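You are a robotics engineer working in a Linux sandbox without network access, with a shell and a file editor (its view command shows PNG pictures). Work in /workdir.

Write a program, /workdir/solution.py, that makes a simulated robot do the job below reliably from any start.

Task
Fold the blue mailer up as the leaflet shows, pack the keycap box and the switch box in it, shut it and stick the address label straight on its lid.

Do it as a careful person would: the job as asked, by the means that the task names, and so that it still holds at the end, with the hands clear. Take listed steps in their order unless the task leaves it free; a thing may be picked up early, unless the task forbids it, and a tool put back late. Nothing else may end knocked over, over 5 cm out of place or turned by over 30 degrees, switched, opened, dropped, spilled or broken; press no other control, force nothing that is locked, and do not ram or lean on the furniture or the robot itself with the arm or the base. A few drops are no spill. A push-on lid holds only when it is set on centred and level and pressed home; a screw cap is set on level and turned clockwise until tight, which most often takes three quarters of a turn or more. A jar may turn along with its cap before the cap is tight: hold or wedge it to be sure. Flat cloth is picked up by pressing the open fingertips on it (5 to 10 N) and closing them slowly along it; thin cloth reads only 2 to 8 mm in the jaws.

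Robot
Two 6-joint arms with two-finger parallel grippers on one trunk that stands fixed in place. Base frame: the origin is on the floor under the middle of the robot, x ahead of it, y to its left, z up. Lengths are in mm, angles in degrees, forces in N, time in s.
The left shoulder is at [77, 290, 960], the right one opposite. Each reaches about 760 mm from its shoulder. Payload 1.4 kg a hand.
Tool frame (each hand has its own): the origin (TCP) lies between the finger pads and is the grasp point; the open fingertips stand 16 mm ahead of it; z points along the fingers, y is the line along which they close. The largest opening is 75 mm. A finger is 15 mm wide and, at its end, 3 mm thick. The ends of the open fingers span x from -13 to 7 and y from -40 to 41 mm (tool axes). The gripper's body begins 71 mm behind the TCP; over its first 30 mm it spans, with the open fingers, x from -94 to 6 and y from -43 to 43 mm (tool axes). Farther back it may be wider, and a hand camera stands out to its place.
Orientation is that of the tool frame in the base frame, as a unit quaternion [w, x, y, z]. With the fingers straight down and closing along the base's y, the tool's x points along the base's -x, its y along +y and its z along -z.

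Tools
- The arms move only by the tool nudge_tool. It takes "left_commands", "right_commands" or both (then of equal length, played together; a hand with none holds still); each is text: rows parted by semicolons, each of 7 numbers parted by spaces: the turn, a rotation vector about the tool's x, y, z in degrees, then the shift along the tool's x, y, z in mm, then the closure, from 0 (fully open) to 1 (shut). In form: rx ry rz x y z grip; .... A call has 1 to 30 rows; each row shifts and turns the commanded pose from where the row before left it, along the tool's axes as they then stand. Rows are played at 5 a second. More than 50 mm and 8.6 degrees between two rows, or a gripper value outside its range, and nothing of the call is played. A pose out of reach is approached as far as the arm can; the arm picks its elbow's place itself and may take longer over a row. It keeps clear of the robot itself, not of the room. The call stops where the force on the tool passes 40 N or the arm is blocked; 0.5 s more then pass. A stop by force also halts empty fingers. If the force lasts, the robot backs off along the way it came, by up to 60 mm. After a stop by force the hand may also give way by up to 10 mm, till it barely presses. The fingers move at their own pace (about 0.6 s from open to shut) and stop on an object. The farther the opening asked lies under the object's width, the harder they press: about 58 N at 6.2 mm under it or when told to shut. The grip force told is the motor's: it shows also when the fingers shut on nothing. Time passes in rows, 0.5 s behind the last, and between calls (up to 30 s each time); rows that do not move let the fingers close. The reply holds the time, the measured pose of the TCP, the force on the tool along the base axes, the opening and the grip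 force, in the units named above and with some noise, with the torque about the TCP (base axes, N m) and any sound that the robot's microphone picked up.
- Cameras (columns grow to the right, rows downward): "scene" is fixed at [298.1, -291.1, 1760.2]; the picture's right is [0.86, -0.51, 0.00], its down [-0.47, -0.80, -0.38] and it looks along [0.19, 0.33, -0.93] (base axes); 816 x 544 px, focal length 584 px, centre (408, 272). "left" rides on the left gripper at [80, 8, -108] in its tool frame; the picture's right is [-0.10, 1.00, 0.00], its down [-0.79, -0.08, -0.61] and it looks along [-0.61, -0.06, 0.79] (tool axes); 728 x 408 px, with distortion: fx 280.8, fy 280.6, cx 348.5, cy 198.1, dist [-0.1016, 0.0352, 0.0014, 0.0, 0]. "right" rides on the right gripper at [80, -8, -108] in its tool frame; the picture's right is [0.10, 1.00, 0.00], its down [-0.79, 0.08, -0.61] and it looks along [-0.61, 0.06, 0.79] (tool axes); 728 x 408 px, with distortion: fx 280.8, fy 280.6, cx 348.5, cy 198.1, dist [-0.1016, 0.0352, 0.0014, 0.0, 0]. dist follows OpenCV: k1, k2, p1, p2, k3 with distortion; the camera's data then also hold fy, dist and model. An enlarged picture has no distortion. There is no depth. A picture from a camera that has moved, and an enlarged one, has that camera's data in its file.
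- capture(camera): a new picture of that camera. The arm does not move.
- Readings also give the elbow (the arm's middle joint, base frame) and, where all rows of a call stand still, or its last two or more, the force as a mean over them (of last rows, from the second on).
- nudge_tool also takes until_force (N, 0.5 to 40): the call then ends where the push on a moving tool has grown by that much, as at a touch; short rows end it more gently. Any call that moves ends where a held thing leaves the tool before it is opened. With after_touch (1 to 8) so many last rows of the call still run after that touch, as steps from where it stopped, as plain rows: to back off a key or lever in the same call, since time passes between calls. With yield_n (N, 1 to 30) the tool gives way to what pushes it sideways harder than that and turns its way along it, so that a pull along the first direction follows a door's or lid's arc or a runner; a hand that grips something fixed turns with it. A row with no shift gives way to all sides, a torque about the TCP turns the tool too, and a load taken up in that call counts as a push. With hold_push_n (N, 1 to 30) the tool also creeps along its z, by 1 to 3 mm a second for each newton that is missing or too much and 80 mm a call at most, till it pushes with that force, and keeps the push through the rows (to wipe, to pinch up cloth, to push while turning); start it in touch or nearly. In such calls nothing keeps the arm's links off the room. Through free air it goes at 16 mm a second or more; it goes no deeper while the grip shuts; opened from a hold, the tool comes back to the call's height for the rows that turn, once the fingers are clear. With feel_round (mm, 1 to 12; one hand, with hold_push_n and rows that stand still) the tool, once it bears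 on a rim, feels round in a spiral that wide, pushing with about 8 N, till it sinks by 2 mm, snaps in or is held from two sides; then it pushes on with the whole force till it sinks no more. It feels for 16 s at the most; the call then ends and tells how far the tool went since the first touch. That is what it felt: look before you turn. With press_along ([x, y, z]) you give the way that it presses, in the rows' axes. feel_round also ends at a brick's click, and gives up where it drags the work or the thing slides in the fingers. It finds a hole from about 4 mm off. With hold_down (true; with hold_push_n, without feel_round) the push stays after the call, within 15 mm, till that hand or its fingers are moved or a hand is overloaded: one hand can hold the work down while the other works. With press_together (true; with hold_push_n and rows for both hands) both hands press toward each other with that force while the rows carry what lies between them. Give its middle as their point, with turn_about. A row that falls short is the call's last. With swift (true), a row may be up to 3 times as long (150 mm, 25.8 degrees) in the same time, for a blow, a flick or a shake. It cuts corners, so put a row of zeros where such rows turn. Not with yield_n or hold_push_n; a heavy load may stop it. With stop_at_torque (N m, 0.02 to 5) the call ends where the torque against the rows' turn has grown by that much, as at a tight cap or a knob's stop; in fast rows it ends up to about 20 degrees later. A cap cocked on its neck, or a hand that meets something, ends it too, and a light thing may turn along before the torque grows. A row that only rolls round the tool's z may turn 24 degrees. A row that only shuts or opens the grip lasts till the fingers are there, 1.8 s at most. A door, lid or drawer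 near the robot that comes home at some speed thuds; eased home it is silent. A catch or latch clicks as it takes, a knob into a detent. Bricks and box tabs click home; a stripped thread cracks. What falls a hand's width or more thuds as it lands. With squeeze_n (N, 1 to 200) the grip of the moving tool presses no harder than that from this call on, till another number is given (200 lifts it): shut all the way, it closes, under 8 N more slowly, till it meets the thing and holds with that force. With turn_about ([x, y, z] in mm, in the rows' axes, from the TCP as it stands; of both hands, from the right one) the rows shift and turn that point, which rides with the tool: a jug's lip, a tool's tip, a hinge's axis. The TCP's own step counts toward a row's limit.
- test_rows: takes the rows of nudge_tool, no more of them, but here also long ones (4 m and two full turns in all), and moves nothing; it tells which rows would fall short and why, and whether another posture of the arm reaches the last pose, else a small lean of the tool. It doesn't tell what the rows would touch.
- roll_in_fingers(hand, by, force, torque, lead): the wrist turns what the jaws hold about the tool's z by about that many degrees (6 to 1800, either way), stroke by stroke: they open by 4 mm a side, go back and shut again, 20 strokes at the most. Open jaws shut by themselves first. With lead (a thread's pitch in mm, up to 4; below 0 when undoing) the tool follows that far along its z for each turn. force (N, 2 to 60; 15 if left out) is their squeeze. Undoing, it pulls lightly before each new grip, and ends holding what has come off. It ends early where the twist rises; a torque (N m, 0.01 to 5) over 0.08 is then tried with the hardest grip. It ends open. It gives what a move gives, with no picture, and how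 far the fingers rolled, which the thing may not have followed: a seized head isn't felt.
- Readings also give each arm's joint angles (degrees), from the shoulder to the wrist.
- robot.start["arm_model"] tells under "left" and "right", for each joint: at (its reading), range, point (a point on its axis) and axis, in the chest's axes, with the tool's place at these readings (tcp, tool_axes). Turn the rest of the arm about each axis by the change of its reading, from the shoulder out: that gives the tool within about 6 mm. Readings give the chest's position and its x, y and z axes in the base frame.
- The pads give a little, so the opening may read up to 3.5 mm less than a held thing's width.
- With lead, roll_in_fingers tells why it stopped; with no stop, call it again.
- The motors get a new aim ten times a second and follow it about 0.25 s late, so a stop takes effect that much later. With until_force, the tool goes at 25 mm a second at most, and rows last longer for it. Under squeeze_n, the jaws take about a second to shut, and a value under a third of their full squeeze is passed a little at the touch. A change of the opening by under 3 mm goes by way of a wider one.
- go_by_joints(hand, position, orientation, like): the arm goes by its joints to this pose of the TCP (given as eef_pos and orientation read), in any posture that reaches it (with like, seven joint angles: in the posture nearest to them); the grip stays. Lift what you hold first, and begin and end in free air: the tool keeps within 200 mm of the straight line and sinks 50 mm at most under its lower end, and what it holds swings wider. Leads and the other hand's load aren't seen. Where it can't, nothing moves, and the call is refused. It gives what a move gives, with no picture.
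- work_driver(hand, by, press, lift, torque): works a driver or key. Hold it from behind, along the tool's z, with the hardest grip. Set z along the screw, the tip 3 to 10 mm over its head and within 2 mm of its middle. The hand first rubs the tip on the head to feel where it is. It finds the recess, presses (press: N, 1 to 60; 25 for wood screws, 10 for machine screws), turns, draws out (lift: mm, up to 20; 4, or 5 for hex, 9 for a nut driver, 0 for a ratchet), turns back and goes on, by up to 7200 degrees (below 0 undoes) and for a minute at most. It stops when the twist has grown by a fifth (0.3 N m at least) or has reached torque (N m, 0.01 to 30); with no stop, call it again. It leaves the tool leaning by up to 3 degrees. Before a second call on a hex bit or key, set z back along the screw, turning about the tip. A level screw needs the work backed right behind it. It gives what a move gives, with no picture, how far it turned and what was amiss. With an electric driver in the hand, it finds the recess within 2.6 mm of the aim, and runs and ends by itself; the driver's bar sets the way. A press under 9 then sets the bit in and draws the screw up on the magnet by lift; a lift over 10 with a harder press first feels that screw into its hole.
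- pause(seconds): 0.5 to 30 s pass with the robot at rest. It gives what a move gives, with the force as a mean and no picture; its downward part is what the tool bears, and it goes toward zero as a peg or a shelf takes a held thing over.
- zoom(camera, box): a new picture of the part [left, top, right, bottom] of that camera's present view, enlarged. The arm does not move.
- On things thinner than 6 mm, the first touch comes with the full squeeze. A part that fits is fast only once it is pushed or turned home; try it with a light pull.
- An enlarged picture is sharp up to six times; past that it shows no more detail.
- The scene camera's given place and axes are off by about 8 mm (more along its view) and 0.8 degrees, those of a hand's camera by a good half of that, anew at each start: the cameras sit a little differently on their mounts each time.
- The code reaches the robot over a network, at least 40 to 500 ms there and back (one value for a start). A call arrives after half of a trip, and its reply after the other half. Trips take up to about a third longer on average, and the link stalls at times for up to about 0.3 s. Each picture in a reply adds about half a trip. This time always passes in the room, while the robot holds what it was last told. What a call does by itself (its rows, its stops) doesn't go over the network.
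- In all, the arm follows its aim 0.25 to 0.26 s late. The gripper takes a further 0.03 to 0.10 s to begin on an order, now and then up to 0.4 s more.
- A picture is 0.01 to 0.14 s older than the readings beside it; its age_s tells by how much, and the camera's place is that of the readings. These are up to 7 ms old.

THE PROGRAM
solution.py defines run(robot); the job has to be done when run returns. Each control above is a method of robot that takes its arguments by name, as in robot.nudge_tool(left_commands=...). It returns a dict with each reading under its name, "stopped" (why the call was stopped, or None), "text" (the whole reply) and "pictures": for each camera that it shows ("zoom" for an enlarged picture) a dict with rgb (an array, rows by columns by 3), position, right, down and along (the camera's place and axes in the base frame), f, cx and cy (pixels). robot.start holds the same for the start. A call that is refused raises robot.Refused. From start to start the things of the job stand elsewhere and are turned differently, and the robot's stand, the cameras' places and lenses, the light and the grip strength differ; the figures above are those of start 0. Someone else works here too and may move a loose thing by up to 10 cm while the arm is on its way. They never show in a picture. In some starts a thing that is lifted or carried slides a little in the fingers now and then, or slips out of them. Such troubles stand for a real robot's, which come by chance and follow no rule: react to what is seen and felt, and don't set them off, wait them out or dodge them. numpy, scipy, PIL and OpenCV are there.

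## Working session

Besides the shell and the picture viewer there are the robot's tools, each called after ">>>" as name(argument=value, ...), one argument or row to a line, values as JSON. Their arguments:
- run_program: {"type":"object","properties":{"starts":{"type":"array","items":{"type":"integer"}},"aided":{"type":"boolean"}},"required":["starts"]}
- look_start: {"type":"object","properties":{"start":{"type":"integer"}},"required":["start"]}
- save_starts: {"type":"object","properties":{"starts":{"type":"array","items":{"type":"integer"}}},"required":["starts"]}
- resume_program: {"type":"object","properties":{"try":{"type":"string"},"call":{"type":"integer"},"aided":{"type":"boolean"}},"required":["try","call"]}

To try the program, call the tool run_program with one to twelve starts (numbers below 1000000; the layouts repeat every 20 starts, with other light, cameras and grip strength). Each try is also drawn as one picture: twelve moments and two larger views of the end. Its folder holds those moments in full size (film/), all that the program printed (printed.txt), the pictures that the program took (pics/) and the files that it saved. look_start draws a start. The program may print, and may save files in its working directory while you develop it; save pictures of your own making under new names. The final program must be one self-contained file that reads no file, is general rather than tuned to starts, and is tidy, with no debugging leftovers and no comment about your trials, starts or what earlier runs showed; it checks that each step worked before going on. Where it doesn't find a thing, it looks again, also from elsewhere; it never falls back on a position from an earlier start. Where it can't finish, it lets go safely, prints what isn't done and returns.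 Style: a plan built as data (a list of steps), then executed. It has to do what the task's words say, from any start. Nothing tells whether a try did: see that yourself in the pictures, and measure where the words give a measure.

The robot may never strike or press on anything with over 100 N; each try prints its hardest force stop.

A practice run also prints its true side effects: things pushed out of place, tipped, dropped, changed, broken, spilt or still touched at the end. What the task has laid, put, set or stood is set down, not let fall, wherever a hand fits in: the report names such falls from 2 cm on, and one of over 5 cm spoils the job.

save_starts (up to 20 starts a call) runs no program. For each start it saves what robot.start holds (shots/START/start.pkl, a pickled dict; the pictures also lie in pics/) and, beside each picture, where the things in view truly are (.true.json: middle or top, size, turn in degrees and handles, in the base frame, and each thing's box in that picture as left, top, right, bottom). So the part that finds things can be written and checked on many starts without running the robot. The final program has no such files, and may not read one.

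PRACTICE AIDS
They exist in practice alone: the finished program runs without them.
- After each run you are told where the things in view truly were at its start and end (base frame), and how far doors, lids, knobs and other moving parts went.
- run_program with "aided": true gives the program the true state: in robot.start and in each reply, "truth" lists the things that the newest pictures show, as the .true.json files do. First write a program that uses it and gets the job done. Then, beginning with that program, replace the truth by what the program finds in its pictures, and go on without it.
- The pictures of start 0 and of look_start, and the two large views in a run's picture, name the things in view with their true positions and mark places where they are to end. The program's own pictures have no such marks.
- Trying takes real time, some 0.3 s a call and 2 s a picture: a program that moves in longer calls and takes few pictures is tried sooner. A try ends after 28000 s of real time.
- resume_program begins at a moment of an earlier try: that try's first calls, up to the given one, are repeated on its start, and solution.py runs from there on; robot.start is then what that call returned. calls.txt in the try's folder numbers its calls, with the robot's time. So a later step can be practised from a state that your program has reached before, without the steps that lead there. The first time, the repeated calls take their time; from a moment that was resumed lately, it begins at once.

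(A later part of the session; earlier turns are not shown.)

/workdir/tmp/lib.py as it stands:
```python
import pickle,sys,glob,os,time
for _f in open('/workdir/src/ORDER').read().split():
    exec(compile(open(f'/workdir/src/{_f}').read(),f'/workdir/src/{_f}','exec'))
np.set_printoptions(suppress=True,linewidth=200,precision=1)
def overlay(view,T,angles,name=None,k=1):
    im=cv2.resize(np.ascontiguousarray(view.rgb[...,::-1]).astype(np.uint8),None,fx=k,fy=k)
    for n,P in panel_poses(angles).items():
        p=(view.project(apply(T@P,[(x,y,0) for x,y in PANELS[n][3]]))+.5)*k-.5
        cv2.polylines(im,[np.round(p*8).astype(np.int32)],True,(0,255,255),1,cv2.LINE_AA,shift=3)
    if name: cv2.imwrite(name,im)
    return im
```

```bash
cd /workdir && sed -n 298,394p src/job.py; cat src/motion.py
```

```text
        self.stroke(side, [way[-1].but(), way[-1].but(opening=width + 9), way[0].but(opening=width + 9)], 150)

    def pack(self, name, half):
        """Lay a box in one half of the mailer."""
        size = BOXES[name][0]
        self.sight_box(name)
        room, side, frame, lean = max(self.box_grips(name, (27, 33, 39, 44)), key=lambda grip: min(grip[0], 15) + 3 * (grip[1] == half) - abs(grip[3] - 33) / 6)
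        if room < 5:
            raise Trouble(f"the {name} can't be gripped")
        way = [aim.but(mirrored(side, (-52 * (side != half), 0, 0)), force=aim.force) for aim in box_lowering(side, lean)]
        if self.margin(side, way, self.belief.mailer()) < 8:
            self.bring([(side, way, None)])
        self.pick_box(name, side, frame, lean)
        self.approach(side, way)
        self.put_box(name, side, way)
        self.inspect(side)
        view = self.picture(side)
        top, match = find_box(view, self.camera(view), self.belief.mailer() @ pose(p=(0, 0, size[2] + CARD / 2)), name, 40)
        corners = apply(inv(self.belief.mailer()) @ top, cuboid(size))
        if match < 0.5 or (np.abs(corners[:, :2]) > (77, 54)).any():
            raise Trouble(f"the {name} doesn't lie in the mailer")

    def fold_wing(self, side):
        """Sweep a wing round with one finger and pinch it to the lid."""
        sweep, shut = wing_sweep(side), wing_grip(side, 8).but(opening=0)
        self.approach(side, sweep)
        self.stroke(side, sweep, 70)
        self.exits[side] = [(0, -9, 0), mirrored(side, (50, -9, 15))]
        self.pinch(side, [sweep[-1].toward(shut, share) for share in (0.2, 0.4, 0.6, 0.8, 1, 1, 1)], 20)
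        self.belief.expect(side + " wing", 170, 5)

    def shut(self, side):
        """Fold the wings and the tuck flap in, and lead the lid down with the flap bent till it is inside the front wall."""
        other = OTHER[side]
        held, leaning = lid_grip(side, 90), wing_grip(other, 8, 20).but(opening=0)
        sweep, closing = tuck_sweep(side, 20) + [over_tuck(side, 20, 113)], lid_closing(side)
        self.bring([(other, wing_sweep(other) + [leaning], held), (side, wing_sweep(side) + sweep, leaning), (side, closing, None)], self.lid_hold(side))
        self.fold_wing(other)
        self.fold_wing(side)
        self.wait(2)
        self.leave(side)
        self.belief.expect(side + " wing", 97, 5)
        self.stroke(other, [leaning])
        self.belief.expect("lid", 18, 3)
        self.belief.loosen("mailer", (4, 4, 2))
        self.look("scene")
        self.reach(side, sweep)
        self.stroke(side, sweep, 70)
        self.exits[side] = [(0, 0, 0), (0, 0, 60)]
        self.leave(other)
        self.belief.expect(other + " wing", 100, 5)
        self.belief.expect("tuck", 113, 5)
        self.park(other)
        self.stroke(side, closing, 60)
        self.wait(5)
        self.leave(side)
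        for crease, angle, spread in (("lid", 90, 6), ("tuck", 88, 0.1), ("left wing", 95, 0.1), ("right wing", 95, 0.1)):
            self.belief.expect(crease, angle, spread)
        self.belief.loosen("mailer", (12, 12, 4))
        self.unshade(self.card())
        self.look("scene")
        if self.angle("lid") + self.angle("back") < 176:
            raise Trouble("the lid isn't shut")

    def label_laying(self, side, stance, length):
        """The hanging label's far end touches the lid first; then the jaws swing down about it."""
        slope = 95 + stance[1]
        way = [label_grip(side, stance, LABEL[1] / 2 - length * cos(a), LID_TOP + 1 + length * sin(a)) for a in np.linspace(slope, 13, 4)]
        return [aim.but((*LABEL_PLACE, 0)) for aim in [way[0].but((0, 0, 25))] + way]

    def stick_label(self):
        """Scoop the label's free end off the feeder, lay it on the lid, and pin it there while the jaws let go."""
        label = self.things["label"].T
        options = [(side, tilt, lean) for side in SIGN for tilt in (-58, -52) for lean in (-10, 0, 10, 20, 30, 40)]

        def room(option):
            side, tilt, lean = option
            return min(self.margin(side, label_scoop(side, (90, tilt, lean))[:1], label, ignore="label"), 14) - abs(lean - 10) / 8 - (tilt + 58) / 3

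        side, tilt, lean = max(options, key=room)
        other, stance = OTHER[side], (90, tilt, lean)
        laying, pin = self.label_laying(side, (90, -50, lean), 70), label_hold(other)
        presses = [top_hold(other, LABEL_PLACE[0], LABEL_PLACE[1] + y, 34, 6) for y in (26, 0, -26)]
        self.bring([(side, laying + [laying[-1].but((0, -40, 0))], None), (other, pin.way, laying[-1]), (other, [press.aim for press in presses], None)])
        scoop = label_scoop(side, stance)
        self.reach(side, [scoop[0].but((0, 0, 50))], label)
        view = self.picture(side)
        label, match = find_label(view, self.camera(view), label, 20, np.arange(-12, 13, 4))
        if match < 0.6:
            raise Trouble("the label isn't on the feeder")
        self.arms[side].frame = label
        self.stroke(side, scoop[:2], 60)
        self.settle(side)
        self.stroke(side, scoop[2:], 40)
        self.pinch(side, [label_grip(side, stance, -25, z, opening) for z, opening in ((4, 20), (6, 14), (7, 9), (8, 4), (9, 0), (9, 0), (9, 0))], 20)
        self.stroke(side, [label_grip(side, stance, -20, 35), label_grip(side, stance, -25, 70)], 40)
        self.things.pop("label")


# ---------------------------------------------------------------- moving the arms

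STIFFNESS = np.radians([80, 80, 80, 10, 10, 10])    # N m per degree of lag
JAWS = 75.0
TIP = np.array([0.5, 0, 16.0])


def yielding(side, q, force):
    """How far the joints trail their aim while the fingertips put a force on the world."""
    T, at, along = forward(side, q)
    return (cross(along, T[..., :3, :] @ (*TIP, 1) - at) * force).sum(-1).T / 1000 / STIFFNESS


class Trouble(Exception):
    """A step didn't come out as it should."""


class NoRoom(Trouble):
    def __str__(self):
        return "there is no room on the table for this"


class Aim:
    """A true tool pose, the opening of the jaws and the force that the fingertips are to put on the world."""

    def __init__(self, T, opening=0.0, force=(0, 0, 0)):
        self.T, self.opening, self.force = T, opening, np.asarray(force, float)

    def toward(self, other, s):
        return Aim(blend(self.T, other.T, s), (1 - s) * self.opening + s * other.opening,
                   (1 - s) * self.force + s * other.force)

    def but(self, shift=(0, 0, 0), opening=None, force=(0, 0, 0)):
        return Aim(pose(p=shift) @ self.T, self.opening if opening is None else opening, force)

    def back(self, distance):
        return Aim(self.T @ pose(p=(0, 0, -distance)), self.opening)

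    def placed(self, frame):
        return Aim(frame @ self.T, self.opening, frame[:3, :3] @ self.force)


class Arm:
    """One arm: its last reading and aim, the pose that its motors were told, its load and the frame it works in."""

    def __init__(self, side, reply):
        self.side, self.load, self.frame = side, NO_LOAD, np.eye(4)
        self.read(reply)
        self.aim = Aim(read_pose(reply, side), self.opening)
        self.halt(reply)

    def halt(self, reply):
        """After a stop, the motors are told to stay where the arm is."""
        self.told, self.aim = read_pose(reply, self.side), self.aim.but()
        self.wanted, self.sense, self.trim = self.q, np.zeros(6), np.zeros(6)

    def read(self, reply):
        self.q = inverse(self.side, read_pose(reply, self.side))[0]
        self.opening = reply[self.side + "_grip_width"]

    def row(self, aim, q):
        """The next row, led ahead of the joint readings q by what friction and the aim's force will take."""
        self.sense = np.clip(self.sense + (q - self.wanted) / 0.12, -1, 1)
        friction = np.array([0.25, 0.2, 0.5, 0.5, 0.53, 0.47]) + (0, 0.06, 0, 0, 0, 0) * np.abs(gravity_torque(self.side, q))
        lead = q + self.sense * friction + self.trim + yielding(self.side, q, aim.force)
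        told = forward(self.side, np.clip(lead, JOINT_RANGE[:, 0] + (3, 3, 22, 3, 3, 3), JOINT_RANGE[:, 1] - 3))[0]
        step = inv(self.told) @ told
        self.told, self.aim, self.wanted = told, aim, q
        return [*rotvec(step[:3, :3]), *step[:3, 3], np.clip(1 - aim.opening / JAWS, 0, 1)]


class Body:
    """Both arms, moved along true poses."""

    def __init__(self, robot):
        self.robot, self.belief = robot, Belief()
        self.arms = {side: Arm(side, robot.start) for side in SIGN}
        self.lenses = {name: View(name, picture) for name, picture in robot.start["pictures"].items()}
        self.gains = {name: white_balance(lens) for name, lens in self.lenses.items()}
        self.mounts = {side: inv(self.arms[side].told) @ self.lenses[side].told for side in SIGN}
        self.clicks = 0

    def tool(self, side):
        return self.belief.tool(side, self.arms[side].q)

    def take(self, reply):
        for arm in self.arms.values():
            arm.read(reply)
        self.clicks += "click" in reply["text"]

    def reset(self, side, T):
        """Go to a pose as it is read, which also makes the motors' aim known."""
        arm = self.arms[side]
        x, y, z, w = Rotation.from_matrix(T[:3, :3]).as_quat()
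        self.take(self.robot.go_by_joints(hand=side, position=T[:3, 3].tolist(), orientation=[w, x, y, z]))
        arm.told, arm.wanted, arm.sense = T, inverse(side, T)[0], np.zeros(6)
        arm.aim = Aim(self.belief.tool(side, arm.wanted), arm.aim.opening)

    def steps(self, side, aims, speed, by_joints):
        """The aims and joint readings, one for each row, along a way."""
        arm, out = self.arms[side], []
        last = Aim(self.belief.tool(side, arm.wanted), arm.aim.opening, arm.aim.force)
        last_q = arm.wanted
        for aim in aims:
            q = self.belief.joints(side, aim.T)
            D = inv(last.T) @ aim.T
            effort = max(np.linalg.norm(D[:3, 3]), 4 * np.linalg.norm(rotvec(D[:3, :3])), 4 * np.abs(q - last_q).max())
            count = int(max(effort / (0.2 * speed), np.linalg.norm(aim.force - last.force) / 5,
                            abs(aim.opening - last.opening) / min(25, 0.4 * speed))) + 1
            for s in np.arange(1, count + 1) / count:
                between = last.toward(aim, s)
                out.append((between, last_q + s * (q - last_q) if by_joints else self.belief.joints(side, between.T)))
            last, last_q = aim, q
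        return out

    def play(self, side, steps, **options):
        """Send the rows. Card that folds between the jaws can end a call as if it had slipped; the rest is then sent anew."""
        arm = self.arms[side]
        while steps:
            rows = np.array([arm.row(*step) for step in steps[:30]])
            swift = np.linalg.norm(rows[:, :3], axis=1).max() > 8.5 or np.linalg.norm(rows[:, 3:6], axis=1).max() > 49
            text = "; ".join(" ".join(f"{v:.4f}" for v in row) for row in rows)
            reply = self.robot.nudge_tool(swift=bool(swift), **{side + "_commands": text}, **options)
            self.take(reply)
            why = reply["stopped"] or ("out of reach" if "short by" in reply["text"] else "")
            if why:
                arm.halt(reply)
                if "left the tool" not in why:
                    arm.aim = Aim(self.tool(side), arm.aim.opening)
                    raise Trouble(f"the {side} arm was stopped ({why})")
            row = re.search(r"row (\d+)", why)
            steps = steps[int(row.group(1)) if row else 30:]

    def move(self, side, aims, speed, by_joints=False):
        self.play(side, self.steps(side, aims, speed, by_joints))

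    def balls(self, side, aim=None):
        aim = aim or self.arms[side].aim
        return arm_balls(side, inverse(side, aim.T)[0], aim.opening, self.arms[side].load)

    def travel(self, side, aim, blocks, speed=300.0):
        """Take a hand to an aim through free air, round the blocks and the other arm."""
        now = self.arms[side].aim
        if inverse(side, aim.T)[1] < -2 or clearance(self.balls(side, aim), [TABLE] + TRUNK, self.balls(OTHER[side])) < 0:
            raise Trouble(f"the {side} hand can't get there")
        way = route(side, inverse(side, now.T)[0], inverse(side, aim.T)[0], {now.opening, aim.opening},
                    self.arms[side].load, [TABLE] + TRUNK + blocks, self.balls(OTHER[side]))
        if way is None:
            raise Trouble(f"there is no clear way for the {side} hand")
        stops = [Aim(forward(side, q)[0], aim.opening) for q in way[:-1] for _ in range(2)]
        self.move(side, stops + [aim], speed, by_joints=True)

    def settle(self, side, within=1.0):
        """Take out what friction has left between a free hand and its aim."""
        arm = self.arms[side]
        q = self.belief.joints(side, arm.aim.T)
        for _ in range(3):
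            if np.linalg.norm(apply(self.tool(side), TIP) - apply(arm.aim.T, TIP)) < within:
                break
            short = np.sign(q - arm.q) == np.sign(arm.sense)
            arm.trim = np.clip(np.where(short, arm.trim + (q - arm.q), 0), -1, 1)
            arm.wanted = arm.q
            self.play(side, [(arm.aim, q)])
        arm.trim = np.zeros(6)

    def picture(self, name, points=None, margin=0.0):
        """A new picture in which the arms are marked; with points, enlarged to hold them and a margin."""
        if points is None:
            picture = self.robot.capture(camera=name)["pictures"][name]
        else:
            lens = self.lenses[name]
            camera = self.camera(lens) if name == "scene" else self.tool(name) @ self.mounts[name]
            points = np.concatenate([np.add(points, shift) for shift in np.r_[np.eye(3), -np.eye(3)] * margin])
            pixels = lens.project(apply(inv(camera), points))
            half = lens.size / 2 * np.clip((np.ptp(pixels, axis=0) / lens.size).max(), 1 / 6, 1)
            middle = np.clip((pixels.min(0) + pixels.max(0)) / 2, half, lens.size - half)
            box = [int(round(v)) for v in (*(middle - half), *(middle + half))]
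            picture = self.robot.zoom(camera=name, box=box)["pictures"]["zoom"]
        view = View(name, picture, None if name == "scene" else self.arms[name].q, self.gains[name])
        for side, arm in self.arms.items():
            balls = shading_balls(side, inverse(side, self.tool(side))[0], arm.opening)
            view.cover(apply(inv(self.camera(view)), balls[:, :3]), balls[:, 3])
        return view

    def camera(self, view):
        return self.belief.camera(view)()

    def see_fingertips(self, side):
        """Learn how the hand's camera sits from where it sees the open fingertips, with the blank behind them."""
        arm, mount = self.arms[side], self.mounts[side]
        frame = [(x, y, z) for x, z in ((20, 25), (-5, -15)) for y in (-58, 58)]
        view = self.picture(side, apply(self.tool(side), frame))
        tips = np.array([(5.6, s * (arm.opening / 2 + 1.0), 15.7) for s in (-1, 1)])
        guesses, behind = (view.project(apply(inv(mount), tips - (0, 0, back))) for back in (0, 20))
        found = [find_fingertip(view, guess, unit(guess - root)) for guess, root in zip(guesses, behind)]

        def miss(x):
            return (view.project(apply(inv(mount @ twist(self.belief.get(side + " mount", x))), tips)) - found).ravel()

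        return all(tip is not None for tip in found) and self.belief.observe(miss, 0.15 * view.focal[0] / 150)

    def wait(self, seconds):
        self.take(self.robot.pause(seconds=seconds))
```

```bash
cd /workdir && cat src/belief.py src/vision.py src/model.py
```

```text
# ---------------------------------------------------------------- what is known of the robot and the mailer

LINK_MASSES = (1.2, 0.9, 0.45, 0.4, 0.6)


def gravity_torque(side, q):
    T, at, along = forward(side, q)
    places = np.array([(at[1] + at[2]) / 2, (at[2] + at[3]) / 2, (at[3] + at[4]) / 2, at[4], apply(T, (-44, 0, -90))])
    moments = cross(places - at[:, None], np.outer(LINK_MASSES, -9.81e-3 * Z)) @ along[..., None]
    return np.triu(moments[..., 0], -1).sum(1)


USUAL_TORQUE = gravity_torque("left", (30, 30, 90, 50, 90, 0))


class Belief:
    """A Kalman filter over the errors of the arms and cameras, the mailer's place and its creases' angles."""

    def __init__(self):
        blocks = {"scene": ([0] * 6, [9, 9, 12, 0.8, 0.8, 0.8]), "mailer": ([0] * 3, [30, 30, 6])}
        blocks.update({name: ([0], [0.05]) for name in CREASES})
        for side in SIGN:
            blocks[side + " offset"] = ([0] * 6, [1.2, 1.2, 1.2, 2, 2, 2])
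            blocks[side + " sag"] = ([0, 0.05, 0.25, 0.2, 0, 0], [0.01, 0.1, 0.2, 0.5, 0.5, 0.01])
            blocks[side + " base"] = ([0] * 6, [5, 5, 4, 0.4, 0.4, 0.1])
            blocks[side + " mount"] = ([0] * 6, [4, 4, 6, 0.4, 0.4, 0.4])
        ends = np.cumsum([len(mean) for mean, _ in blocks.values()])
        self.index = {name: np.arange(end - len(blocks[name][0]), end) for name, end in zip(blocks, ends)}
        self.x = np.concatenate([mean for mean, _ in blocks.values()]).astype(float)
        self.P = np.diag(np.concatenate([spread for _, spread in blocks.values()]) ** 2)

    def get(self, name, x=None):
        return (self.x if x is None else x)[self.index[name]]

    def expect(self, name, mean, spread):
        """Forget what was known of a block and put this guess in its place."""
        i = self.index[name]
        self.x[i] = mean
        self.P[i, :] = self.P[:, i] = 0
        self.P[i, i] = np.square(spread)

    def loosen(self, name, spread):
        i = self.index[name]
        self.P[i, i] += np.square(spread)

    def spread(self, name):
        return np.sqrt(self.P[self.index[name], self.index[name]])

    def mailer(self, x=None):
        return standing(self.get("mailer", x))

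    def angles(self, x=None):
        return {name: self.get(name, x)[0] for name in CREASES}

    def base(self, side, x=None):
        foot = pose(p=FOOT[side])
        return foot @ twist(self.get(side + " base", x)) @ inv(foot)

    def bend(self, side, torque, x=None):
        return self.get(side + " offset", x) + self.get(side + " sag", x) * torque

    def tool(self, side, q, x=None, torque=None):
        """The true tool pose at the joint readings q."""
        torque = gravity_torque(side, q) if torque is None else torque
        return self.base(side, x) @ forward(side, q + self.bend(side, torque, x))[0]

    def joints(self, side, T):
        """The joint readings at which the tool truly is at T."""
        q = inverse(side, inv(self.base(side)) @ T)[0]
        return q - self.bend(side, gravity_torque(side, q))

    def camera(self, view):
        """A function from the state to the true pose of the camera that took a picture."""
        name, q = view.name, view.q
        if name == "scene":
            return lambda x=None: view.told @ twist(self.get("scene", x))
        mount, torque = inv(forward(name, q)[0]) @ view.told, gravity_torque(name, q)
        return lambda x=None: self.tool(name, q, x, torque) @ mount @ twist(self.get(name + " mount", x))

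    def jacobian(self, measure):
        here = measure(self.x)
        return np.stack([(measure(self.x + 0.01 * e) - here) / 0.01 for e in np.eye(len(self.x))], 1)

    def observe(self, miss, noise):
        """Take in that miss(state) is zero but for noise; False if that is too unlikely."""
        H, off = self.jacobian(miss), miss(self.x)
        sureness = np.linalg.inv(H @ self.P @ H.T + np.eye(len(H)) * noise ** 2)
        if off @ sureness @ off > 16:
            return False
        gain = self.P @ H.T @ sureness
        self.x, self.P = self.x - gain @ off, self.P - gain @ H @ self.P
        return True

    def see_mailer(self, view):
        """Fit the mailer to a picture. The fit is taken in, and True is given, if enough of its edges were found."""
        camera = self.camera(view)
        T = inv(camera()) @ self.mailer()
        loose = [crease for crease in CREASES if self.spread(crease) > 0.3]
        creases = np.array([self.index[crease][0] for crease in loose], int)

        def measure(x):
            D = inv(T) @ inv(camera(x)) @ self.mailer(x)
            return np.r_[D[:3, 3], rotvec(D[:3, :3]), (x - self.x)[creases]]

        H = self.jacobian(measure)
        play = [0.2] * 3 + [0.1] * 3 if view.name == "scene" else [0.6] * 3 + [0.2] * 3
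        S = H @ self.P @ H.T + np.diag(np.square(play + [0.02] * len(loose)))
        L, angles = np.linalg.cholesky(S), self.angles()

        def model(u):
            y = L @ u
            return T @ twist(y), {**angles, **dict(zip(loose, self.x[creases] + y[6:]))}

        doubt = 2.5 * np.sqrt(np.diag(S)).max() * view.focal[0] / np.linalg.norm(T[:3, 3])
        reaches = [reach for reach in (60, 36, 22, 14) if reach < 1.5 * doubt] + [8, 5, 3]
        u, cov, self.fits = fit_outline(view, model, len(S), reaches)
        if self.fits.sum() < max(30, 0.5 * len(self.fits)):
            return False
        gain = self.P @ H.T @ np.linalg.inv(S)
        self.x = self.x + gain @ L @ u
        self.P = self.P - gain @ (S - L @ cov @ L.T) @ gain.T
        self.P = (self.P + self.P.T) / 2
        return True


# ---------------------------------------------------------------- pictures

WOOD = np.array([140.0, 120.0, 90.0])    # pictures are balanced so that the table has this colour


class View:
    """A picture with its lens; points are given in the camera's own frame."""

    def __init__(self, name, picture, q=None, gain=1.0):
        self.name, self.q = name, q
        self.rgb = (np.asarray(picture["rgb"]) * gain).astype(np.float32)
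        self.told = pose(Rotation.from_matrix(np.c_[picture["right"], picture["down"], picture["along"]]).as_matrix(),
                         picture["position"])
        self.focal = np.array([picture["f"], picture.get("fy", picture["f"])])
        self.centre = np.array([picture["cx"], picture["cy"]]) - 0.5
        self.dist = np.asarray(picture.get("dist", np.zeros(5)), float)
        self.size = np.array(self.rgb.shape[1::-1])
        self.open = np.ones(self.rgb.shape[:2], np.uint8)

    def project(self, points):
        points = np.asarray(points, float)
        xy = np.clip(points[..., :2] / np.maximum(points[..., 2:], 1.0), -3, 3)
        x, y = xy[..., 0], xy[..., 1]
        k1, k2, p1, p2, k3 = self.dist
        r2 = np.minimum(x * x + y * y, 3.5)
        radial = 1 + r2 * (k1 + r2 * (k2 + r2 * k3))
        bent = np.stack([x * radial + 2 * p1 * x * y + p2 * (r2 + 2 * x * x),
                         y * radial + 2 * p2 * x * y + p1 * (r2 + 2 * y * y)], -1)
        return bent * self.focal + self.centre

    def sample(self, pixels, image=None):
        pixels = pixels.astype(np.float32)
        return cv2.remap(self.rgb if image is None else image, pixels[..., 0], pixels[..., 1], cv2.INTER_LINEAR)

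    def shows(self, pixels):
        return self.sample(pixels, self.open) > 0

    def cover(self, middles, radii):
        """Mark what lies behind these balls as hidden."""
        ahead = middles[:, 2] > radii + 20
        for pixel, radius in zip(self.project(middles[ahead]), radii[ahead] * self.focal[0] / middles[ahead, 2]):
            cv2.circle(self.open, (int(pixel[0]), int(pixel[1])), int(radius) + 1, 0, -1)


def chroma(rgb):
    """Logarithms of blue over red and of blue over green."""
    logs = np.log(rgb + 4.0)
    return logs[..., 2] - logs[..., 0], logs[..., 2] - logs[..., 1]


def is_blue(rgb):
    over_red, over_green = chroma(rgb)
    return (over_red > 0.42) & (over_green > 0.17)


def is_wood(rgb):
    over_red, over_green = chroma(rgb)
    return (over_red < -0.2) & (over_red > -1.0) & (over_green < -0.13) & (over_green - over_red < 0.4)


def is_teal(rgb):
    over_red, over_green = chroma(rgb)
    return (over_red - over_green > 0.4) & (over_green < 0.17) & (over_green > -0.3)


def is_orange(rgb):
    over_red, over_green = chroma(rgb)
    return (over_green - over_red > 0.38) & (over_red < -0.8)


def is_white(rgb):
    return (np.abs(chroma(rgb)[0]) < 0.25) & (rgb[..., 2] > 1.15 * WOOD[2])


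def face_depths(eye, rays, poses):
    """For each panel, the multiple of each ray at which it meets the panel's near face; inf where it misses."""
    depths = []
    for number, P in enumerate(poses.values()):
        start, along = (eye - P[:3, 3]) @ P[:3, :3], rays @ P[:3, :3]
        depth = (np.sign(start[2]) * CARD / 2 - start[2]) / (along[..., 2] + 1e-9)
        depths.append(np.where((depth > 0) & (panel_at(start + depth[..., None] * along) == number), depth, np.inf))
    return np.array(depths)


def outline_points(view, T, angles, parts=tuple(PANELS)):
    """The edge samples at which the camera should see blue card end, against the table or a cut edge.

    Gives their indices among the parts' samples, their pixels and the normals that point away from the blue.
    """
    poses, eye = panel_poses(angles), inv(T)[:3, 3]
    points = np.concatenate([apply(poses[name], EDGES[name][0]) for name in parts])
    tangents = np.concatenate([EDGES[name][1] @ poses[name][:3, :3].T for name in parts])
    cut = np.concatenate([EDGES[name][2] for name in parts])
    owner = np.repeat([list(PANELS).index(name) for name in parts], [len(EDGES[name][2]) for name in parts])
    rays = points - eye
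    distance = np.linalg.norm(rays, axis=1)
    pixel = np.maximum(distance / view.focal[0], 0.3)
    across = np.cross(tangents, rays)
    square = np.linalg.norm(across, axis=1) / distance
    across /= (square * distance + 1e-9)[:, None]
    thickness = np.repeat(points[1::2] - points[::2], 2, axis=0)
    to_twin = (thickness * across).sum(1) * np.tile([1, -1], len(points) // 2)
    across *= np.where(to_twin < 0, -1, 1)[:, None]
    cut_shows = cut & ((np.cross(tangents, thickness) * rays).sum(1) < 0)

    depths = face_depths(eye, rays + np.array([-5, -2, 2, 5])[:, None, None] * pixel[:, None] * across, poses)
    blue = np.isfinite(depths).any(0)
    depths[owner, :, np.arange(len(points))] = np.inf
    hidden = (1 - depths.min((0, 1))) * distance > 5
    on_cut = cut_shows & blue[:2].all(0) & ((np.abs(to_twin) > 3 * pixel) | ~blue[2:].any(0))
    on_rim = ~cut_shows & ~blue[:2].any(0) & (blue[3] | ~cut)

    here = view.project(apply(T, points))
    keep = np.flatnonzero((on_cut | on_rim) & ~hidden & (square > 0.3) & view.shows(here[None])[0])
    normals = view.project(apply(T, (points + across * np.where(on_cut, 1, -1)[:, None])[keep])) - here[keep]
    return keep, here[keep], normals / (np.linalg.norm(normals, axis=1, keepdims=True) + 1e-9)


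def find_edges(view, pixels, normals, reach):
    """How far along each normal the nearest step from blue to brown lies; nan where there is none."""
    if not len(pixels):
        return np.zeros(0)
    steps = np.arange(-reach - 4, reach + 4.1, 0.5)
    line = pixels[:, None] + steps[:, None] * normals[:, None]
    line = sum(view.sample(line + aside * normals[:, None, ::-1] * (1, -1)) for aside in (-3, 0, 3)) / 3
    blue, brown, red = is_blue(line), chroma(line)[0] < -0.18, line[..., 0]
    count = len(steps) - 16

    def part(values, shift):
        return values[:, 8 + shift:8 + shift + count]

    low, mid, high = (part(red, shift + 2) - part(red, shift - 2) for shift in (-1, 0, 1))
    good = ((part(blue, -8) | part(blue, -5)) & (part(brown, 8) | part(brown, 5) | part(brown, 3)) & (mid >= low) & (mid > high)
            & (mid > 0.3 * (part(red, 7) - part(red, -7))) & (mid > 8))
    shifts = steps[8:8 + count] + 0.25 * (high - low) / np.maximum(2 * mid - low - high, 1e-3)
    best = np.where(good, np.abs(shifts), np.inf).argmin(1)
    rows = np.arange(len(pixels))
    return np.where(good[rows, best], shifts[rows, best], np.nan)


def fit_outline(view, model, count, reaches):
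    """Fit so many parameters with standard normal priors, so that the model's edges meet the picture's.

    model(x) gives the mailer's pose in the camera and the creases' angles.
    Gives x, its covariance, and for each edge sample whether it fits.
    """
    x, queue = np.zeros(count), [reach for reach in reaches for _ in range(5)]
    while queue:
        reach = queue.pop(0)
        chosen, pixels, normals = outline_points(view, *model(x))
        targets = pixels + find_edges(view, pixels, normals, reach)[:, None] * normals

        def misses(x):
            T, angles = model(x)
            points = np.concatenate([apply(T @ P, EDGES[name][0]) for name, P in panel_poses(angles).items()])
            return np.nan_to_num(((view.project(points[chosen]) - targets) * normals).sum(1), nan=1e3)

        miss = misses(x)
        J = np.stack([(misses(x + 0.01 * e) - miss) / 0.01 for e in np.eye(count)], 1)
        dx = np.zeros(count)
        for scale in np.array([1, 0.7, 0.5, 0.4, 0.35, 0.35]) * reach:
            weight = 1 / (1 + ((miss + J @ dx) / scale) ** 2) ** 2 / (1.4 * scale) ** 2
            H = J.T @ (J * weight[:, None]) + np.eye(count)
            dx = -np.linalg.solve(H, J.T @ (weight * miss) + x)
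        x = x + dx
        if np.abs(J @ dx).max(initial=0) < 0.1 * reach:
            queue = [shorter for shorter in queue if shorter < reach]
    return x, np.linalg.inv(H), np.abs(misses(x)) < 2


def scan_crease(view, T, angles, crease, candidates):
    """The candidate angle at which most edges of a panel and its ears are found; None if too few are at any."""
    parts = [name for name in PANELS if name == crease or name.endswith(crease + " ear")]
    reach = max(2, round(1.5 * view.focal[0] / np.linalg.norm(T[:3, 3])))
    scores = []
    for angle in candidates:
        found = np.isfinite(find_edges(view, *outline_points(view, T, {**angles, crease: angle}, parts)[1:], reach))
        scores.append(found.sum() - 0.4 * (~found).sum())
    smooth = np.convolve(scores, (0.25, 0.5, 0.25), "same")
    return candidates[smooth.argmax()] if max(scores) >= 4 else None


def twist(x):
    """A small pose from a shift and a rotation vector."""
    return pose(rot(x[3:6]), x[:3])


# ---------------------------------------------------------------- the mailer's cut
# Mailer frame: origin in the middle of the floor panel, x to the right, y to the back, z up.

CARD = 2.9


def both_halves(right_half):
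    return right_half + [(-x, y) for x, y in right_half[::-1]]


def make_panels():
    """name: (parent, hinge point, hinge axis, outline), all as in the flat blank."""
    notch = [(10.5 * np.sin(a), -107.1 + 10.5 * np.cos(a)) for a in np.radians([12, 38, 64, 90])]
    corner = [(43.2 + 21 * np.cos(a), 233.7 + 21 * np.sin(a)) for a in np.radians([0, 22.5, 45, 67.5, 90])]
    panels = {
        "floor": (None, None, None, both_halves([(80.25, -50.5), (80.25, 50.5)])),
        "front": ("floor", (0, -50.5, 0), (-1, 0, 0), both_halves(notch + [(76.85, -107.1), (76.85, -50.5)])),
        "back": ("floor", (0, 50.5, 0), (1, 0, 0), both_halves([(76.85, 50.5), (76.85, 107.3)])),
        "lid": ("back", (0, 107.3, 0), (1, 0, 0), both_halves([(69.3, 107.3), (69.3, 204.7)])),
        "tuck": ("lid", (0, 204.7, 0), (1, 0, 0), both_halves([(64.2, 204.7)] + corner)),
    }
    ear = [(76.85, 53.4), (118.6, 53.4), (122.6, 57.5), (122.6, 88.6), (97.5, 103.2), (76.85, 104.4)]
    sided = {
        "front ear": ("front", 76.85, [(x, -y) for x, y in ear[::-1]]),
        "back ear": ("back", 76.85, ear),
        "wing": ("lid", 69.1, [(69.1, 109.5), (76.8, 110.6), (82.4, 113.1), (91.5, 119.2), (100, 127.5),
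                               (110.3, 140.5), (116, 150.4), (116, 180.9), (69.1, 197.8)]),
        "outer": ("floor", 80.25, [(80.25, -50.5), (85, -51.9), (137.3, -51.9), (137.3, 51.9), (85, 51.9), (80.25, 50.5)]),
        "top": ("outer", 137.3, [(137.3, -47.7), (144.05, -47.7), (144.05, 47.7), (137.3, 47.7)]),
        "inner": ("top", 144.05, [(144.05, -47.7), (197.9, -44.5), (197.9, -10.3), (200.9, -7.7),
                                  (200.9, 7.7), (197.9, 10.3), (197.9, 44.5), (144.05, 47.7)]),
    }
    for side, s in (("left", -1), ("right", 1)):
        for name, (parent, x, outline) in sided.items():
            parent = f"{side} {parent}" if parent in sided else parent
            panels[f"{side} {name}"] = (parent, (s * x, 0, 0), (0, -s, 0), [(s * u, v) for u, v in outline[::s]])
    return panels


PANELS = make_panels()
CREASES = [name for name in PANELS if name != "floor"]


def panel_poses(angles):
    """For each panel, the pose that takes its flat points to their folded place."""
    poses = {}
    for name, (parent, point, axis, _) in PANELS.items():
        poses[name] = poses[parent] @ hinge(point, axis, angles.get(name, 0.0)) if parent else np.eye(4)
    return poses


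def draw_blank():
    """A map of the flat blank in cells of half a millimetre; each holds its panel's number."""
    cells = np.full((1200, 1200), 255, np.uint8)
    for number, panel in enumerate(PANELS.values()):
        cv2.fillPoly(cells, [np.round(np.array(panel[3]) * 2 + 600).astype(np.int32)], number)
    return cells


BLANK = draw_blank()


def panel_at(points):
    cells = np.clip(points[..., :2] * 2 + 600.5, 0, 1199).astype(int)
    return BLANK[cells[..., 1], cells[..., 0]]


def edge_samples(outline, step=5.0):
    """Pairs of points on both faces along an anticlockwise outline, the edge's direction, and whether it is a cut."""
    points, tangents = [], []
    for a, b in zip(np.array(outline), np.roll(outline, -1, axis=0)):
        count = max(1, round(np.linalg.norm(b - a) / step))
        for s in (np.arange(count) + 0.5) / count:
            for z in (-CARD / 2, CARD / 2):
                points.append([*(a + s * (b - a)), z])
                tangents.append([*unit(b - a), 0])
    return np.array(points), np.array(tangents), panel_at(points + np.cross(tangents, (0, 0, 1))) == 255


EDGES = {name: edge_samples(panel[3]) for name, panel in PANELS.items()}


def card_points(angles):
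    """Points spread along all edges of the mailer."""
    return np.concatenate([apply(P, EDGES[name][0][::6]) for name, P in panel_poses(angles).items()])
```

```bash
cd /workdir && sed -n 290,298p src/job.py; cat src/room.py src/find.py; cat tmp/lk.py tmp/ed.py; ./show 5
```

```text
        self.stroke(side, [aim.but((0, 0, 35), 0)])

    def put_box(self, name, side, way):
        width, arm = BOXES[name][0][0], self.arms[side]
        if arm.opening < width - 5:
            raise Trouble(f"the {name} slipped out")
        self.stroke(side, way)
        arm.load = NO_LOAD
        self.stroke(side, [way[-1].but(), way[-1].but(opening=width + 9), way[0].but(opening=width + 9)], 150)


# ---------------------------------------------------------------- keeping clear

class Block:
    """A box-shaped thing: the pose of its middle and its size."""

    def __init__(self, T, size):
        self.T, self.size = T, np.asarray(size, float)

    def distance(self, points):
        x, y, z = (np.abs((points - self.T[:3, 3]) @ self.T[:3, :3]) - self.size / 2).T
        outside = np.sqrt(np.maximum(x, 0) ** 2 + np.maximum(y, 0) ** 2 + np.maximum(z, 0) ** 2)
        return (outside + np.minimum(np.maximum(np.maximum(x, y), z), 0)).T

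    def balls(self):
        """Balls that cover a flat block."""
        x, y = self.size[:2] / 2 - 7
        return np.array([(*apply(self.T, (u, v, 0)), 13.0) for u in np.linspace(-x, x, 3) for v in np.linspace(-y, y, 5)])


TABLE = Block(pose(p=(500, 0, TABLE_Z - 100)), (2000, 2000, 200))
TRUNK = [Block(pose(p=(0, 0, 840)), (322, 800, 120)), Block(pose(p=(-40, 0, 1300)), (90, 90, 900))]


class Clutter:
    """The table's top, and all on it that isn't bare wood, as high as one picture allows it to be."""

    HALF, CELL, LAYERS = 85, 8.0, 32

    def __init__(self, view, camera, known):
        self.frame = standing(WORKSPACE, 0)
        planes = [inv(camera) @ self.frame @ pose(p=(0, 0, layer * self.CELL)) for layer in range(self.LAYERS)]
        image, shown = plan_view(view, planes[0], self.HALF, self.CELL)
        wood = cv2.morphologyEx((is_wood(image) & (chroma(image)[0] < -0.3) & shown).astype(np.uint8), cv2.MORPH_OPEN, np.ones((3, 3)))
        _, blobs, stats, _ = cv2.connectedComponentsWithStats(wood)
        top = np.zeros_like(wood)
        bare = cv2.findNonZero(wood * (stats[blobs, cv2.CC_STAT_AREA] > 100)).reshape(-1, 2)
        cv2.fillConvexPoly(top, cv2.convexHull(np.int32(np.r_[bare, self.cells(np.concatenate(known))[:0:-1].T + 0.5])), 1)
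        self.inland = (ndimage.distance_transform_edt(top) - ndimage.distance_transform_edt(1 - top)) * self.CELL
        for points in known:
            outline = cv2.convexHull(np.int32(view.project(apply(inv(camera), points))))
            cv2.drawContours(view.open, [outline], 0, 0, -1)
            cv2.drawContours(view.open, [outline], 0, 0, 9)
        layers = [plan_view(view, plane, self.HALF, self.CELL) for plane in planes]
        filled = np.logical_and.accumulate([~is_wood(image) & (shown | (layer > 0)) for layer, (image, shown) in enumerate(layers)])
        self.gaps = (ndimage.distance_transform_edt(~(filled & (self.inland > 20))) - 0.5) * self.CELL

    def cells(self, points):
        return np.moveaxis(apply(inv(self.frame), points)[..., ::-1] / self.CELL + (0, self.HALF, self.HALF), -1, 0)

    def distance(self, points):
        above = np.maximum(points[..., 2] - TABLE_Z - self.LAYERS * self.CELL, 0)
        return ndimage.map_coordinates(self.gaps, self.cells(points), order=1, mode="nearest") + above

    def support(self, points):
        """How far inside the table's edge points lie."""
        return ndimage.map_coordinates(self.inland, self.cells(points)[1:], order=1, mode="nearest")


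def panel_blocks(T, angles):
    blocks = []
    for name, P in panel_poses(angles).items():
        low, high = np.min(PANELS[name][3], 0), np.max(PANELS[name][3], 0)
        blocks.append(Block(T @ P @ pose(p=(*(low + high) / 2, 0)), (*(high - low), CARD)))
    return blocks


def make_hand():
    """Balls that fill the hand: x, y, z, radius, and the way they move as the jaws open."""
    finger = [(2, -6, 2, 2), (10, -14, 2, 3), (19, -22, 2.5, 4), (28, -30, 3.3, 4), (37, -38, 5, 4), (47, -47, 7.5, 4), (64, -88, 11.5, 5)]
    balls = [(x, s * r, 16 - back, r, s) for back, end, r, count in finger for x in np.linspace(end + r, 6 - r, count) for s in (-1, 1)]
    balls += [(x, y, z, 14, 0) for x in (-82, -57, -31, -6) for y in (-31, 0, 31) for z in (-72, -90)]
    balls += [(x, 0, -104, 10, 0) for x in (20, 40, 60)] + [(81, 0, -109, 21, 0)] + [(-44, 0, z, 31, 0) for z in (-115, -140, -166)]
    return np.array(balls, float)


HAND = make_hand()
BULKY = (HAND[:, 4] == 0).sum() + 10    # so many of an arm's last balls are not in its fingers
NO_LOAD = np.zeros((0, 4))


def arm_balls(side, q, opening, load=NO_LOAD):
    """The balls (x, y, z, radius) that fill a hand, its load, its wrist and its forearm."""
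    T, at, along = forward(side, q)
    fore, out = (at[3] - at[2]) / 252, along[4] * SIGN[side]
    hand_balls = apply(T, np.concatenate([load[:, :3], HAND[:, :3] + HAND[:, 4:] * Y * opening / 2]))
    wrist = [at[3], at[4] + 61 * out, at[3] + 0.18 * (at[4] - at[3]) + 36 * out]
    backward = 0.14 * cross(fore, along[2]) - fore
    middles = np.concatenate([hand_balls, np.stack(wrist + [at[3] + back * backward for back in range(40, 221, 30)], -2)], -2)
    radii = np.concatenate([load[:, 3], HAND[:, 3], [54, 37, 34] + [35] * 7])
    return np.concatenate([middles, radii[:, None] + 0 * middles[..., :1]], -1)


def shading_balls(side, q, opening):
    """Balls that cover all of an arm, as a camera sees it."""
    at = forward(side, q)[1]
    links = [(*(a + s * (b - a)), r) for a, b, r in ((at[1], at[2], 62), (at[2], at[3], 50)) for s in np.linspace(0, 1, 6)]
    return np.r_[arm_balls(side, q, opening) + (0, 0, 0, 5), links]


def shaded(eye, points, balls):
    """Whether balls hide each point from an eye."""
    rays, middles = points - eye, balls[:, :3] - eye
    along = rays @ middles.T / np.linalg.norm(rays, axis=1, keepdims=True)
    return ((middles ** 2).sum(1) - along ** 2 < balls[:, 3] ** 2).any(1)


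def clearance(balls, blocks, other=None):
    """The least gap from an arm's balls to the blocks and to the other arm's balls."""
    middles, radii = balls[..., :3], balls[..., 3]
    gaps = [(block.distance(middles) - radii).min(-1) for block in blocks]
    if other is not None:
        gaps.append(((cdist(middles.reshape(-1, 3), other[:, :3]) - other[:, 3]).min(-1).reshape(radii.shape) - radii).min(-1) - 10)
    return np.min(gaps, 0)


def arm_gap(balls, others):
    """The least gap between two arms, but for their fingers."""
    a, b = balls[..., -BULKY:, :3], others[..., -BULKY:, :3]
    squares = (a * a).sum(-1)[..., None] + (b * b).sum(-1)[..., None, :] - 2 * a @ b.swapaxes(-1, -2)
    return (np.sqrt(np.abs(squares)) - balls[..., -BULKY:, 3:] - others[..., None, -BULKY:, 3]).min((-1, -2))


def route(side, start, end, openings, load, blocks, other):
    """Joint angles to pass on a clear way from start to end; None if no such way is found."""
    gap = lambda q: min(clearance(arm_balls(side, q, opening, load), blocks, other) for opening in openings)
    least = min(gap(start), gap(end), 18) - 3

    def clear(a, b):
        way = np.linspace(a, b, int(np.abs(b - a).max() / 2.5) + 2)
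        return all(clearance(arm_balls(side, way, opening, load), blocks, other).min() > least for opening in openings)

    if clear(start, end):
        return [end]
    random = np.random.default_rng(0)
    trees = [[start]], [[end]]
    for attempt in range(400):
        grown, far = trees[attempt % 2], trees[1 - attempt % 2]
        branch, spread = grown[random.integers(len(grown))], min(25 + attempt, 90)
        T = blend(forward(side, branch[-1])[0], forward(side, far[0][0])[0], max(0, random.uniform(-0.5, 0.6)))
        shift = spread * (random.normal(size=3) * 0.8 + (-0.2, 0.5 * SIGN[side], 0.9))
        q, margin = inverse(side, pose(p=shift) @ T @ pose(rot(random.normal(size=3) * spread / 8)))
        if margin < 5 or gap(q) < least + 8 or not clear(branch[-1], q):
            continue
        grown.append(branch + [q])
        for meeting in sorted(far, key=lambda way: np.abs(way[-1] - q).max() + 15 * len(way))[:3]:
            if clear(q, meeting[-1]):
                return (grown[-1] + meeting[::-1])[::1 - 2 * (attempt % 2)][1:]
    return None


# ---------------------------------------------------------------- finding things

BOXES = {"keycap box": ((46, 86, 17), is_teal), "switch box": ((42, 76, 17), is_orange)}
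LABEL = (56, 80)
FEEDER = (120, 118, 75)
LABEL_TO_FEEDER = 43.0
WORKSPACE = (440.0, 10.0, -90.0)
TABLE_Z = 740.0


def standing(site, height=CARD / 2):
    """The level pose over the table at a site (x, y and yaw), or at each of a stack of sites."""
    site = np.asarray(site, float)
    return pose(Rotation.from_rotvec(np.radians(site * Z)).as_matrix(), site * (1, 1, 0) + (TABLE_Z + height) * Z)


def site_of(T):
    return np.array([T[0, 3], T[1, 3], np.degrees(np.arctan2(T[1, 0], T[0, 0]))])


def rectangle(width, depth, y=0.0, z=0.0):
    return np.array([(-1, -1, 0), (1, -1, 0), (1, 1, 0), (-1, 1, 0)]) * (width / 2, depth / 2, 0) + (0, y, z)


def cuboid(size):
    """The corners of a box that hangs below its frame's origin."""
    return np.r_[rectangle(*size[:2]), rectangle(*size[:2], z=-size[2])]


def plan_view(view, T, half, cell):
    """The picture redrawn on the xy plane of a pose in the camera (rows along y, columns along x), and where it is open."""
    y, x = np.mgrid[-half:half + 1, -half:half + 1] * cell
    points = apply(T, np.stack([x, y, 0 * x], -1))
    pixels = view.project(points)
    pixels[points[..., 2] < 0.45 * np.linalg.norm(points, axis=-1)] = -10
    return view.sample(pixels), view.shows(pixels)


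def white_balance(view):
    """The gains that give the table its standard colour in a camera's pictures."""
    image, shown = plan_view(view, inv(view.told) @ standing(WORKSPACE), 55, 5.0)
    wood = image[shown & is_wood(image)]
    return WOOD / np.median(wood, 0) if len(wood) > 100 else np.ones(3)


def search(view, camera, guess, evidence, shapes, span, turns, cell, rim, ground=None):
    """Slide and turn a thing in the plane of a guessed pose till it best matches the picture.

    evidence(rgb) is above 0 on the thing and below 0 off it; it is weighed on the shapes and on a rim or ground round them.
    Gives the pose and the match, which is 1 at best.
    """
    eye = apply(inv(guess), camera[:3, 3])

    def seen(shape, turn):
        points = shape @ rot((0, 0, turn)).T
        return (eye + (points - eye) * eye[2] / (eye[2] - points[:, 2:]))[:, :2] / cell

    everything = np.concatenate(shapes + ([] if ground is None else [ground]))
    width, slack = int(rim / cell + 0.5), int(span / cell)
    size = int(max(np.abs(seen(everything, turn)).max() for turn in turns)) + width + 1
    image, shown = plan_view(view, inv(camera) @ guess, size + slack, cell)
    weights = (evidence(image) * shown).astype(np.float32)
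    best = (-np.inf,)
    for turn in turns:
        inside = np.zeros((2 * size + 1, 2 * size + 1), np.float32)
        for shape in shapes:
            cv2.fillConvexPoly(inside, cv2.convexHull(np.int32((seen(shape, turn) + size) * 16)), 1.0, shift=4)
        around = cv2.dilate(inside, np.ones((2 * width + 1, 2 * width + 1)))
        if ground is not None:
            cv2.fillConvexPoly(around, np.int32(seen(ground, turn) + size), 1.0)
        around = np.maximum(around - inside, 0)
        match = cv2.matchTemplate(weights, (inside / inside.sum() - around / around.sum()) / 2, cv2.TM_CCORR)
        row, column = np.unravel_index(match.argmax(), match.shape)
        best = max(best, (match.max(), (column - slack) * cell, (row - slack) * cell, turn))
    return guess @ pose(rot((0, 0, best[3])), (best[1], best[2], 0)), best[0]


def refine(view, camera, guess, evidence, shapes):
    return search(view, camera, guess, evidence, shapes, 10, np.arange(-7, 8), 0.7, 5)


def find_mailer(view, camera, guess, angles, span, turns):
    shapes = [apply(P, EDGES[name][0]) for name, P in panel_poses(angles).items()]
    return search(view, camera, guess, lambda rgb: 1.0 * is_blue(rgb) - is_wood(rgb), shapes, span, turns, 5.0, 15)


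def find_box(view, camera, guess, name, span):
    """The pose of a box's top and the match."""
    size, coloured = BOXES[name]

    def evidence(rgb):
        mask = coloured(rgb).astype(np.uint8)
        for contour in cv2.findContours(mask, cv2.RETR_EXTERNAL, cv2.CHAIN_APPROX_SIMPLE)[0]:
            cv2.fillConvexPoly(mask, cv2.convexHull(contour), 1)
        return 2.0 * mask - 1

    rough = search(view, camera, guess, evidence, [cuboid(size)], span, np.arange(-90, 90, 7.5), 3.0, 9)[0]
    return refine(view, camera, rough, evidence, [cuboid(size)])


def find_label(view, camera, guess, span, turns, on_feeder=False):
    """The pose of the label and the match."""
    ground = rectangle(*FEEDER[:2], y=LABEL_TO_FEEDER) if on_feeder else None

    def paper(rgb):
        return np.where(is_white(rgb), 1.0, np.where(is_wood(rgb), -0.5, -1.0))

    def shine(rgb):
        return np.log(cv2.morphologyEx(rgb.min(-1), cv2.MORPH_CLOSE, np.ones((7, 7))) / WOOD[2] + 0.5)

    rough, match = search(view, camera, guess, paper, [rectangle(*LABEL)], span, turns, 3.0, 9, ground)
    return refine(view, camera, rough, lambda rgb: shine(rgb) - 0.5, [rectangle(*LABEL)])[0], match


def find_fingertip(view, near, up):
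    """The pixel of a dark fingertip's apex in front of blue card, near a guess; None if it isn't plain."""
    scale = view.focal[0] / 150
    across = np.array([-up[1], up[0]])
    along, aside = np.arange(-22, 14, 0.1), np.arange(-18, 18, 0.1)
    pixels = near + scale * (along[:, None, None] * up + aside[None, :, None] * across)
    patch = cv2.GaussianBlur(view.sample(pixels), (0, 0), 1.5)
    blueness = patch[..., 2] - patch[..., 0]
    finger = chroma(patch)[0] < 0.62 * np.median(chroma(patch[-100:])[0])
    _, blobs = cv2.connectedComponents(cv2.morphologyEx(finger.astype(np.uint8), cv2.MORPH_OPEN, np.ones((7, 7))))
    roots = blobs[0][blobs[0] > 0]
    if not len(roots) or np.median(blueness[-100:]) < 15:
        return None
    rows, columns = np.nonzero(blobs == np.bincount(roots).argmax())
    end = rows > rows.max() - 15
    if rows.max() > len(along) - 10 or np.ptp(columns[end]) > 50:
        return None
    return pixels[rows.max(), int(round(columns[end].mean()))]
# python3 tmp/lk.py run:call[,call..] ...  -> tmp/a.png  (belief before in yellow, after refit in green; RAW=1 none)
exec(open('/workdir/tmp/lib.py').read());import gzip
CLS={k:globals()[k] for k in('Block','Clutter','Job','Arm','Aim','Belief','View')}
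def undump(o):
    if isinstance(o,tuple) and len(o)==3 and isinstance(o[0],str) and o[0]=='@':
        c=CLS[o[1]];x=c.__new__(c);x.__dict__.update({k:undump(v) for k,v in o[2].items()});return x
    if isinstance(o,dict): return {k:undump(v) for k,v in o.items()}
    if isinstance(o,list): return [undump(v) for v in o]
    return o
def rdir(run): a,b=run.split('_');return f'/workdir/runs/{int(a):03d}_start{b}'
def ck(run,n): return undump(pickle.load(gzip.open(f'{rdir(run)}/ck_{n}.pkl'))[1])
def looks(run):
    d=rdir(run);f=open(d+'/looks.pkl','rb');out=[]
    while True:
        try: out.append(pickle.load(f))
        except Exception: break
    pics=sorted(p for p in glob.glob(d+'/pics/*.png') if not os.path.basename(p).startswith('000'))[-len(out):]
    res={}
    for e,p in zip(out,pics): e['file']=p;res[e['n']]=e
    return res
def get(e):
    v=undump(e['view']);v.rgb=(cv2.imread(e['file'])[...,::-1]*e['gain']).astype(np.float32);v.open=cv2.imdecode(e['open'],0)
    return v,undump(e['belief'])
def draw(im,v,B,col):
    T=inv(B.camera(v)())@B.mailer()
    for n,P in panel_poses(B.angles()).items():
        p=v.project(apply(T@P,[(x,y,0) for x,y in PANELS[n][3]]));cv2.polylines(im,[np.round(p*8).astype(np.int32)],True,col,1,cv2.LINE_AA,shift=3)
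def montage(ims,w=520,cols=3):
    h=int(w*.6);ims=[cv2.resize(i,(w,h),interpolation=cv2.INTER_AREA) for i in ims];cols=min(cols,len(ims))
    while len(ims)%cols: ims.append(ims[0]*0)
    cv2.imwrite('/workdir/tmp/a.png',np.vstack([np.hstack(ims[i:i+cols]) for i in range(0,len(ims),cols)]))
if __name__=='__main__' and sys.argv[0].endswith('lk.py'):
    ims=[]
    for a in sys.argv[1:]:
        run,calls=a.split(':');E=looks(run);K=list(E)
        for c in calls.split(','):
            ks=[K[int(c)]] if c[0]=='-' else [k for k in K if int(c.split('-')[0])<=k<=int(c.split('-')[-1])]
            for k in ks:
                v,B=get(E[k]);im=np.ascontiguousarray(v.rgb[...,::-1].clip(0,255)).astype(np.uint8)
                if not os.environ.get('RAW'):
                    im[v.open==0]//=2;draw(im,v,B,(0,255,255))
                    if os.environ.get('FIT') and B.see_mailer(v): draw(im,v,B,(0,255,0))
                cv2.putText(im,f'{run}:{k}',(5,22),0,.7,(255,255,255),2);ims.append(im)
    montage(ims,int(os.environ.get('W',520)),int(os.environ.get('C',3)))
def sub(f,a,b,new):
    f='/workdir/src/'+f+'.py';s=open(f).read();i=s.index(a);j=s.index(b,i) if b else len(s);open(f,'w').write(s[:i]+new+s[j:])
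def rep(f,a,b):
    f='/workdir/src/'+f+'.py';s=open(f).read();assert a in s,a;open(f,'w').write(s.replace(a,b))
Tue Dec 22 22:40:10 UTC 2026
=== runs/093_start10
## 5 raise the front wall call 63 t 0 cpu 1
   chose ((15,48,5),16,'right')
  65 l 94/110 347,79,-91 err 4,3,0 
  68 r 84/103 346,79,-91 err 3,3,0 
   70 0 aim -22,-78,52 is -23,-82,50 w 75.2 front=15 343,76,741 -91.0 0
   72 1 aim -22,-78,7 is -23,-82,7 w 75.2 front=15 343,76,741 -91.0 0
   74 2 aim -22,-68,7 is -20,-64,9 w 75.2 front=15 343,76,741 -90.0 0
   76 3 aim -22,-68,7 is -20,-64,9 w 75.2 front=15 343,76,741 -90.0 0
   78 4 aim -22,-68,7 is -20,-63,9 w 75.2 front=16 343,76,741 -90.0 0
   80 5 aim -22,-63,21 is -19,-60,19 w 75.2 front=25 343,76,741 -90.0 0
   82 6 aim -22,-54,34 is -19,-54,29 w 75.2 front=36 343,76,741 -90.0 0
   84 7 aim -22,-42,43 is -19,-45,38 w 75.2 front=50 344,76,741 -90.0 0
   86 8 aim -22,-35,49 is -20,-35,50 w 50.3 front=75 344,76,741 -90.0 0
   88 9 aim -22,-31,49 is -19,-34,49 w 36.7 front=84 344,76,741 -90.0 0
   90 10 aim -22,-22,44 is -17,-25,45 w 23.6 front=104 346,75,741 -89.0 0
   92 11 aim -22,-10,36 is -18,-14,35 w 23.6 front=127 346,75,741 -89.0 0
   94 12 aim -22,-1,25 is -18,-9,29 w 23.7 front=138 346,75,741 -89.0 0
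  98 r 135/166 353,83,-89 err 7,8,0 front=77/82
TROUBLE 5 Trouble('the front wall leans out') ['raise_front:raise Trouble("the front wall leans out"']
  99 peek failed 353,83,-89 err 7,8,0 front=77/82
```

```bash
cd /workdir && FIT=1 W=760 C=2 python3 tmp/lk.py 93_10:98,99
```

```text
(no output)
```

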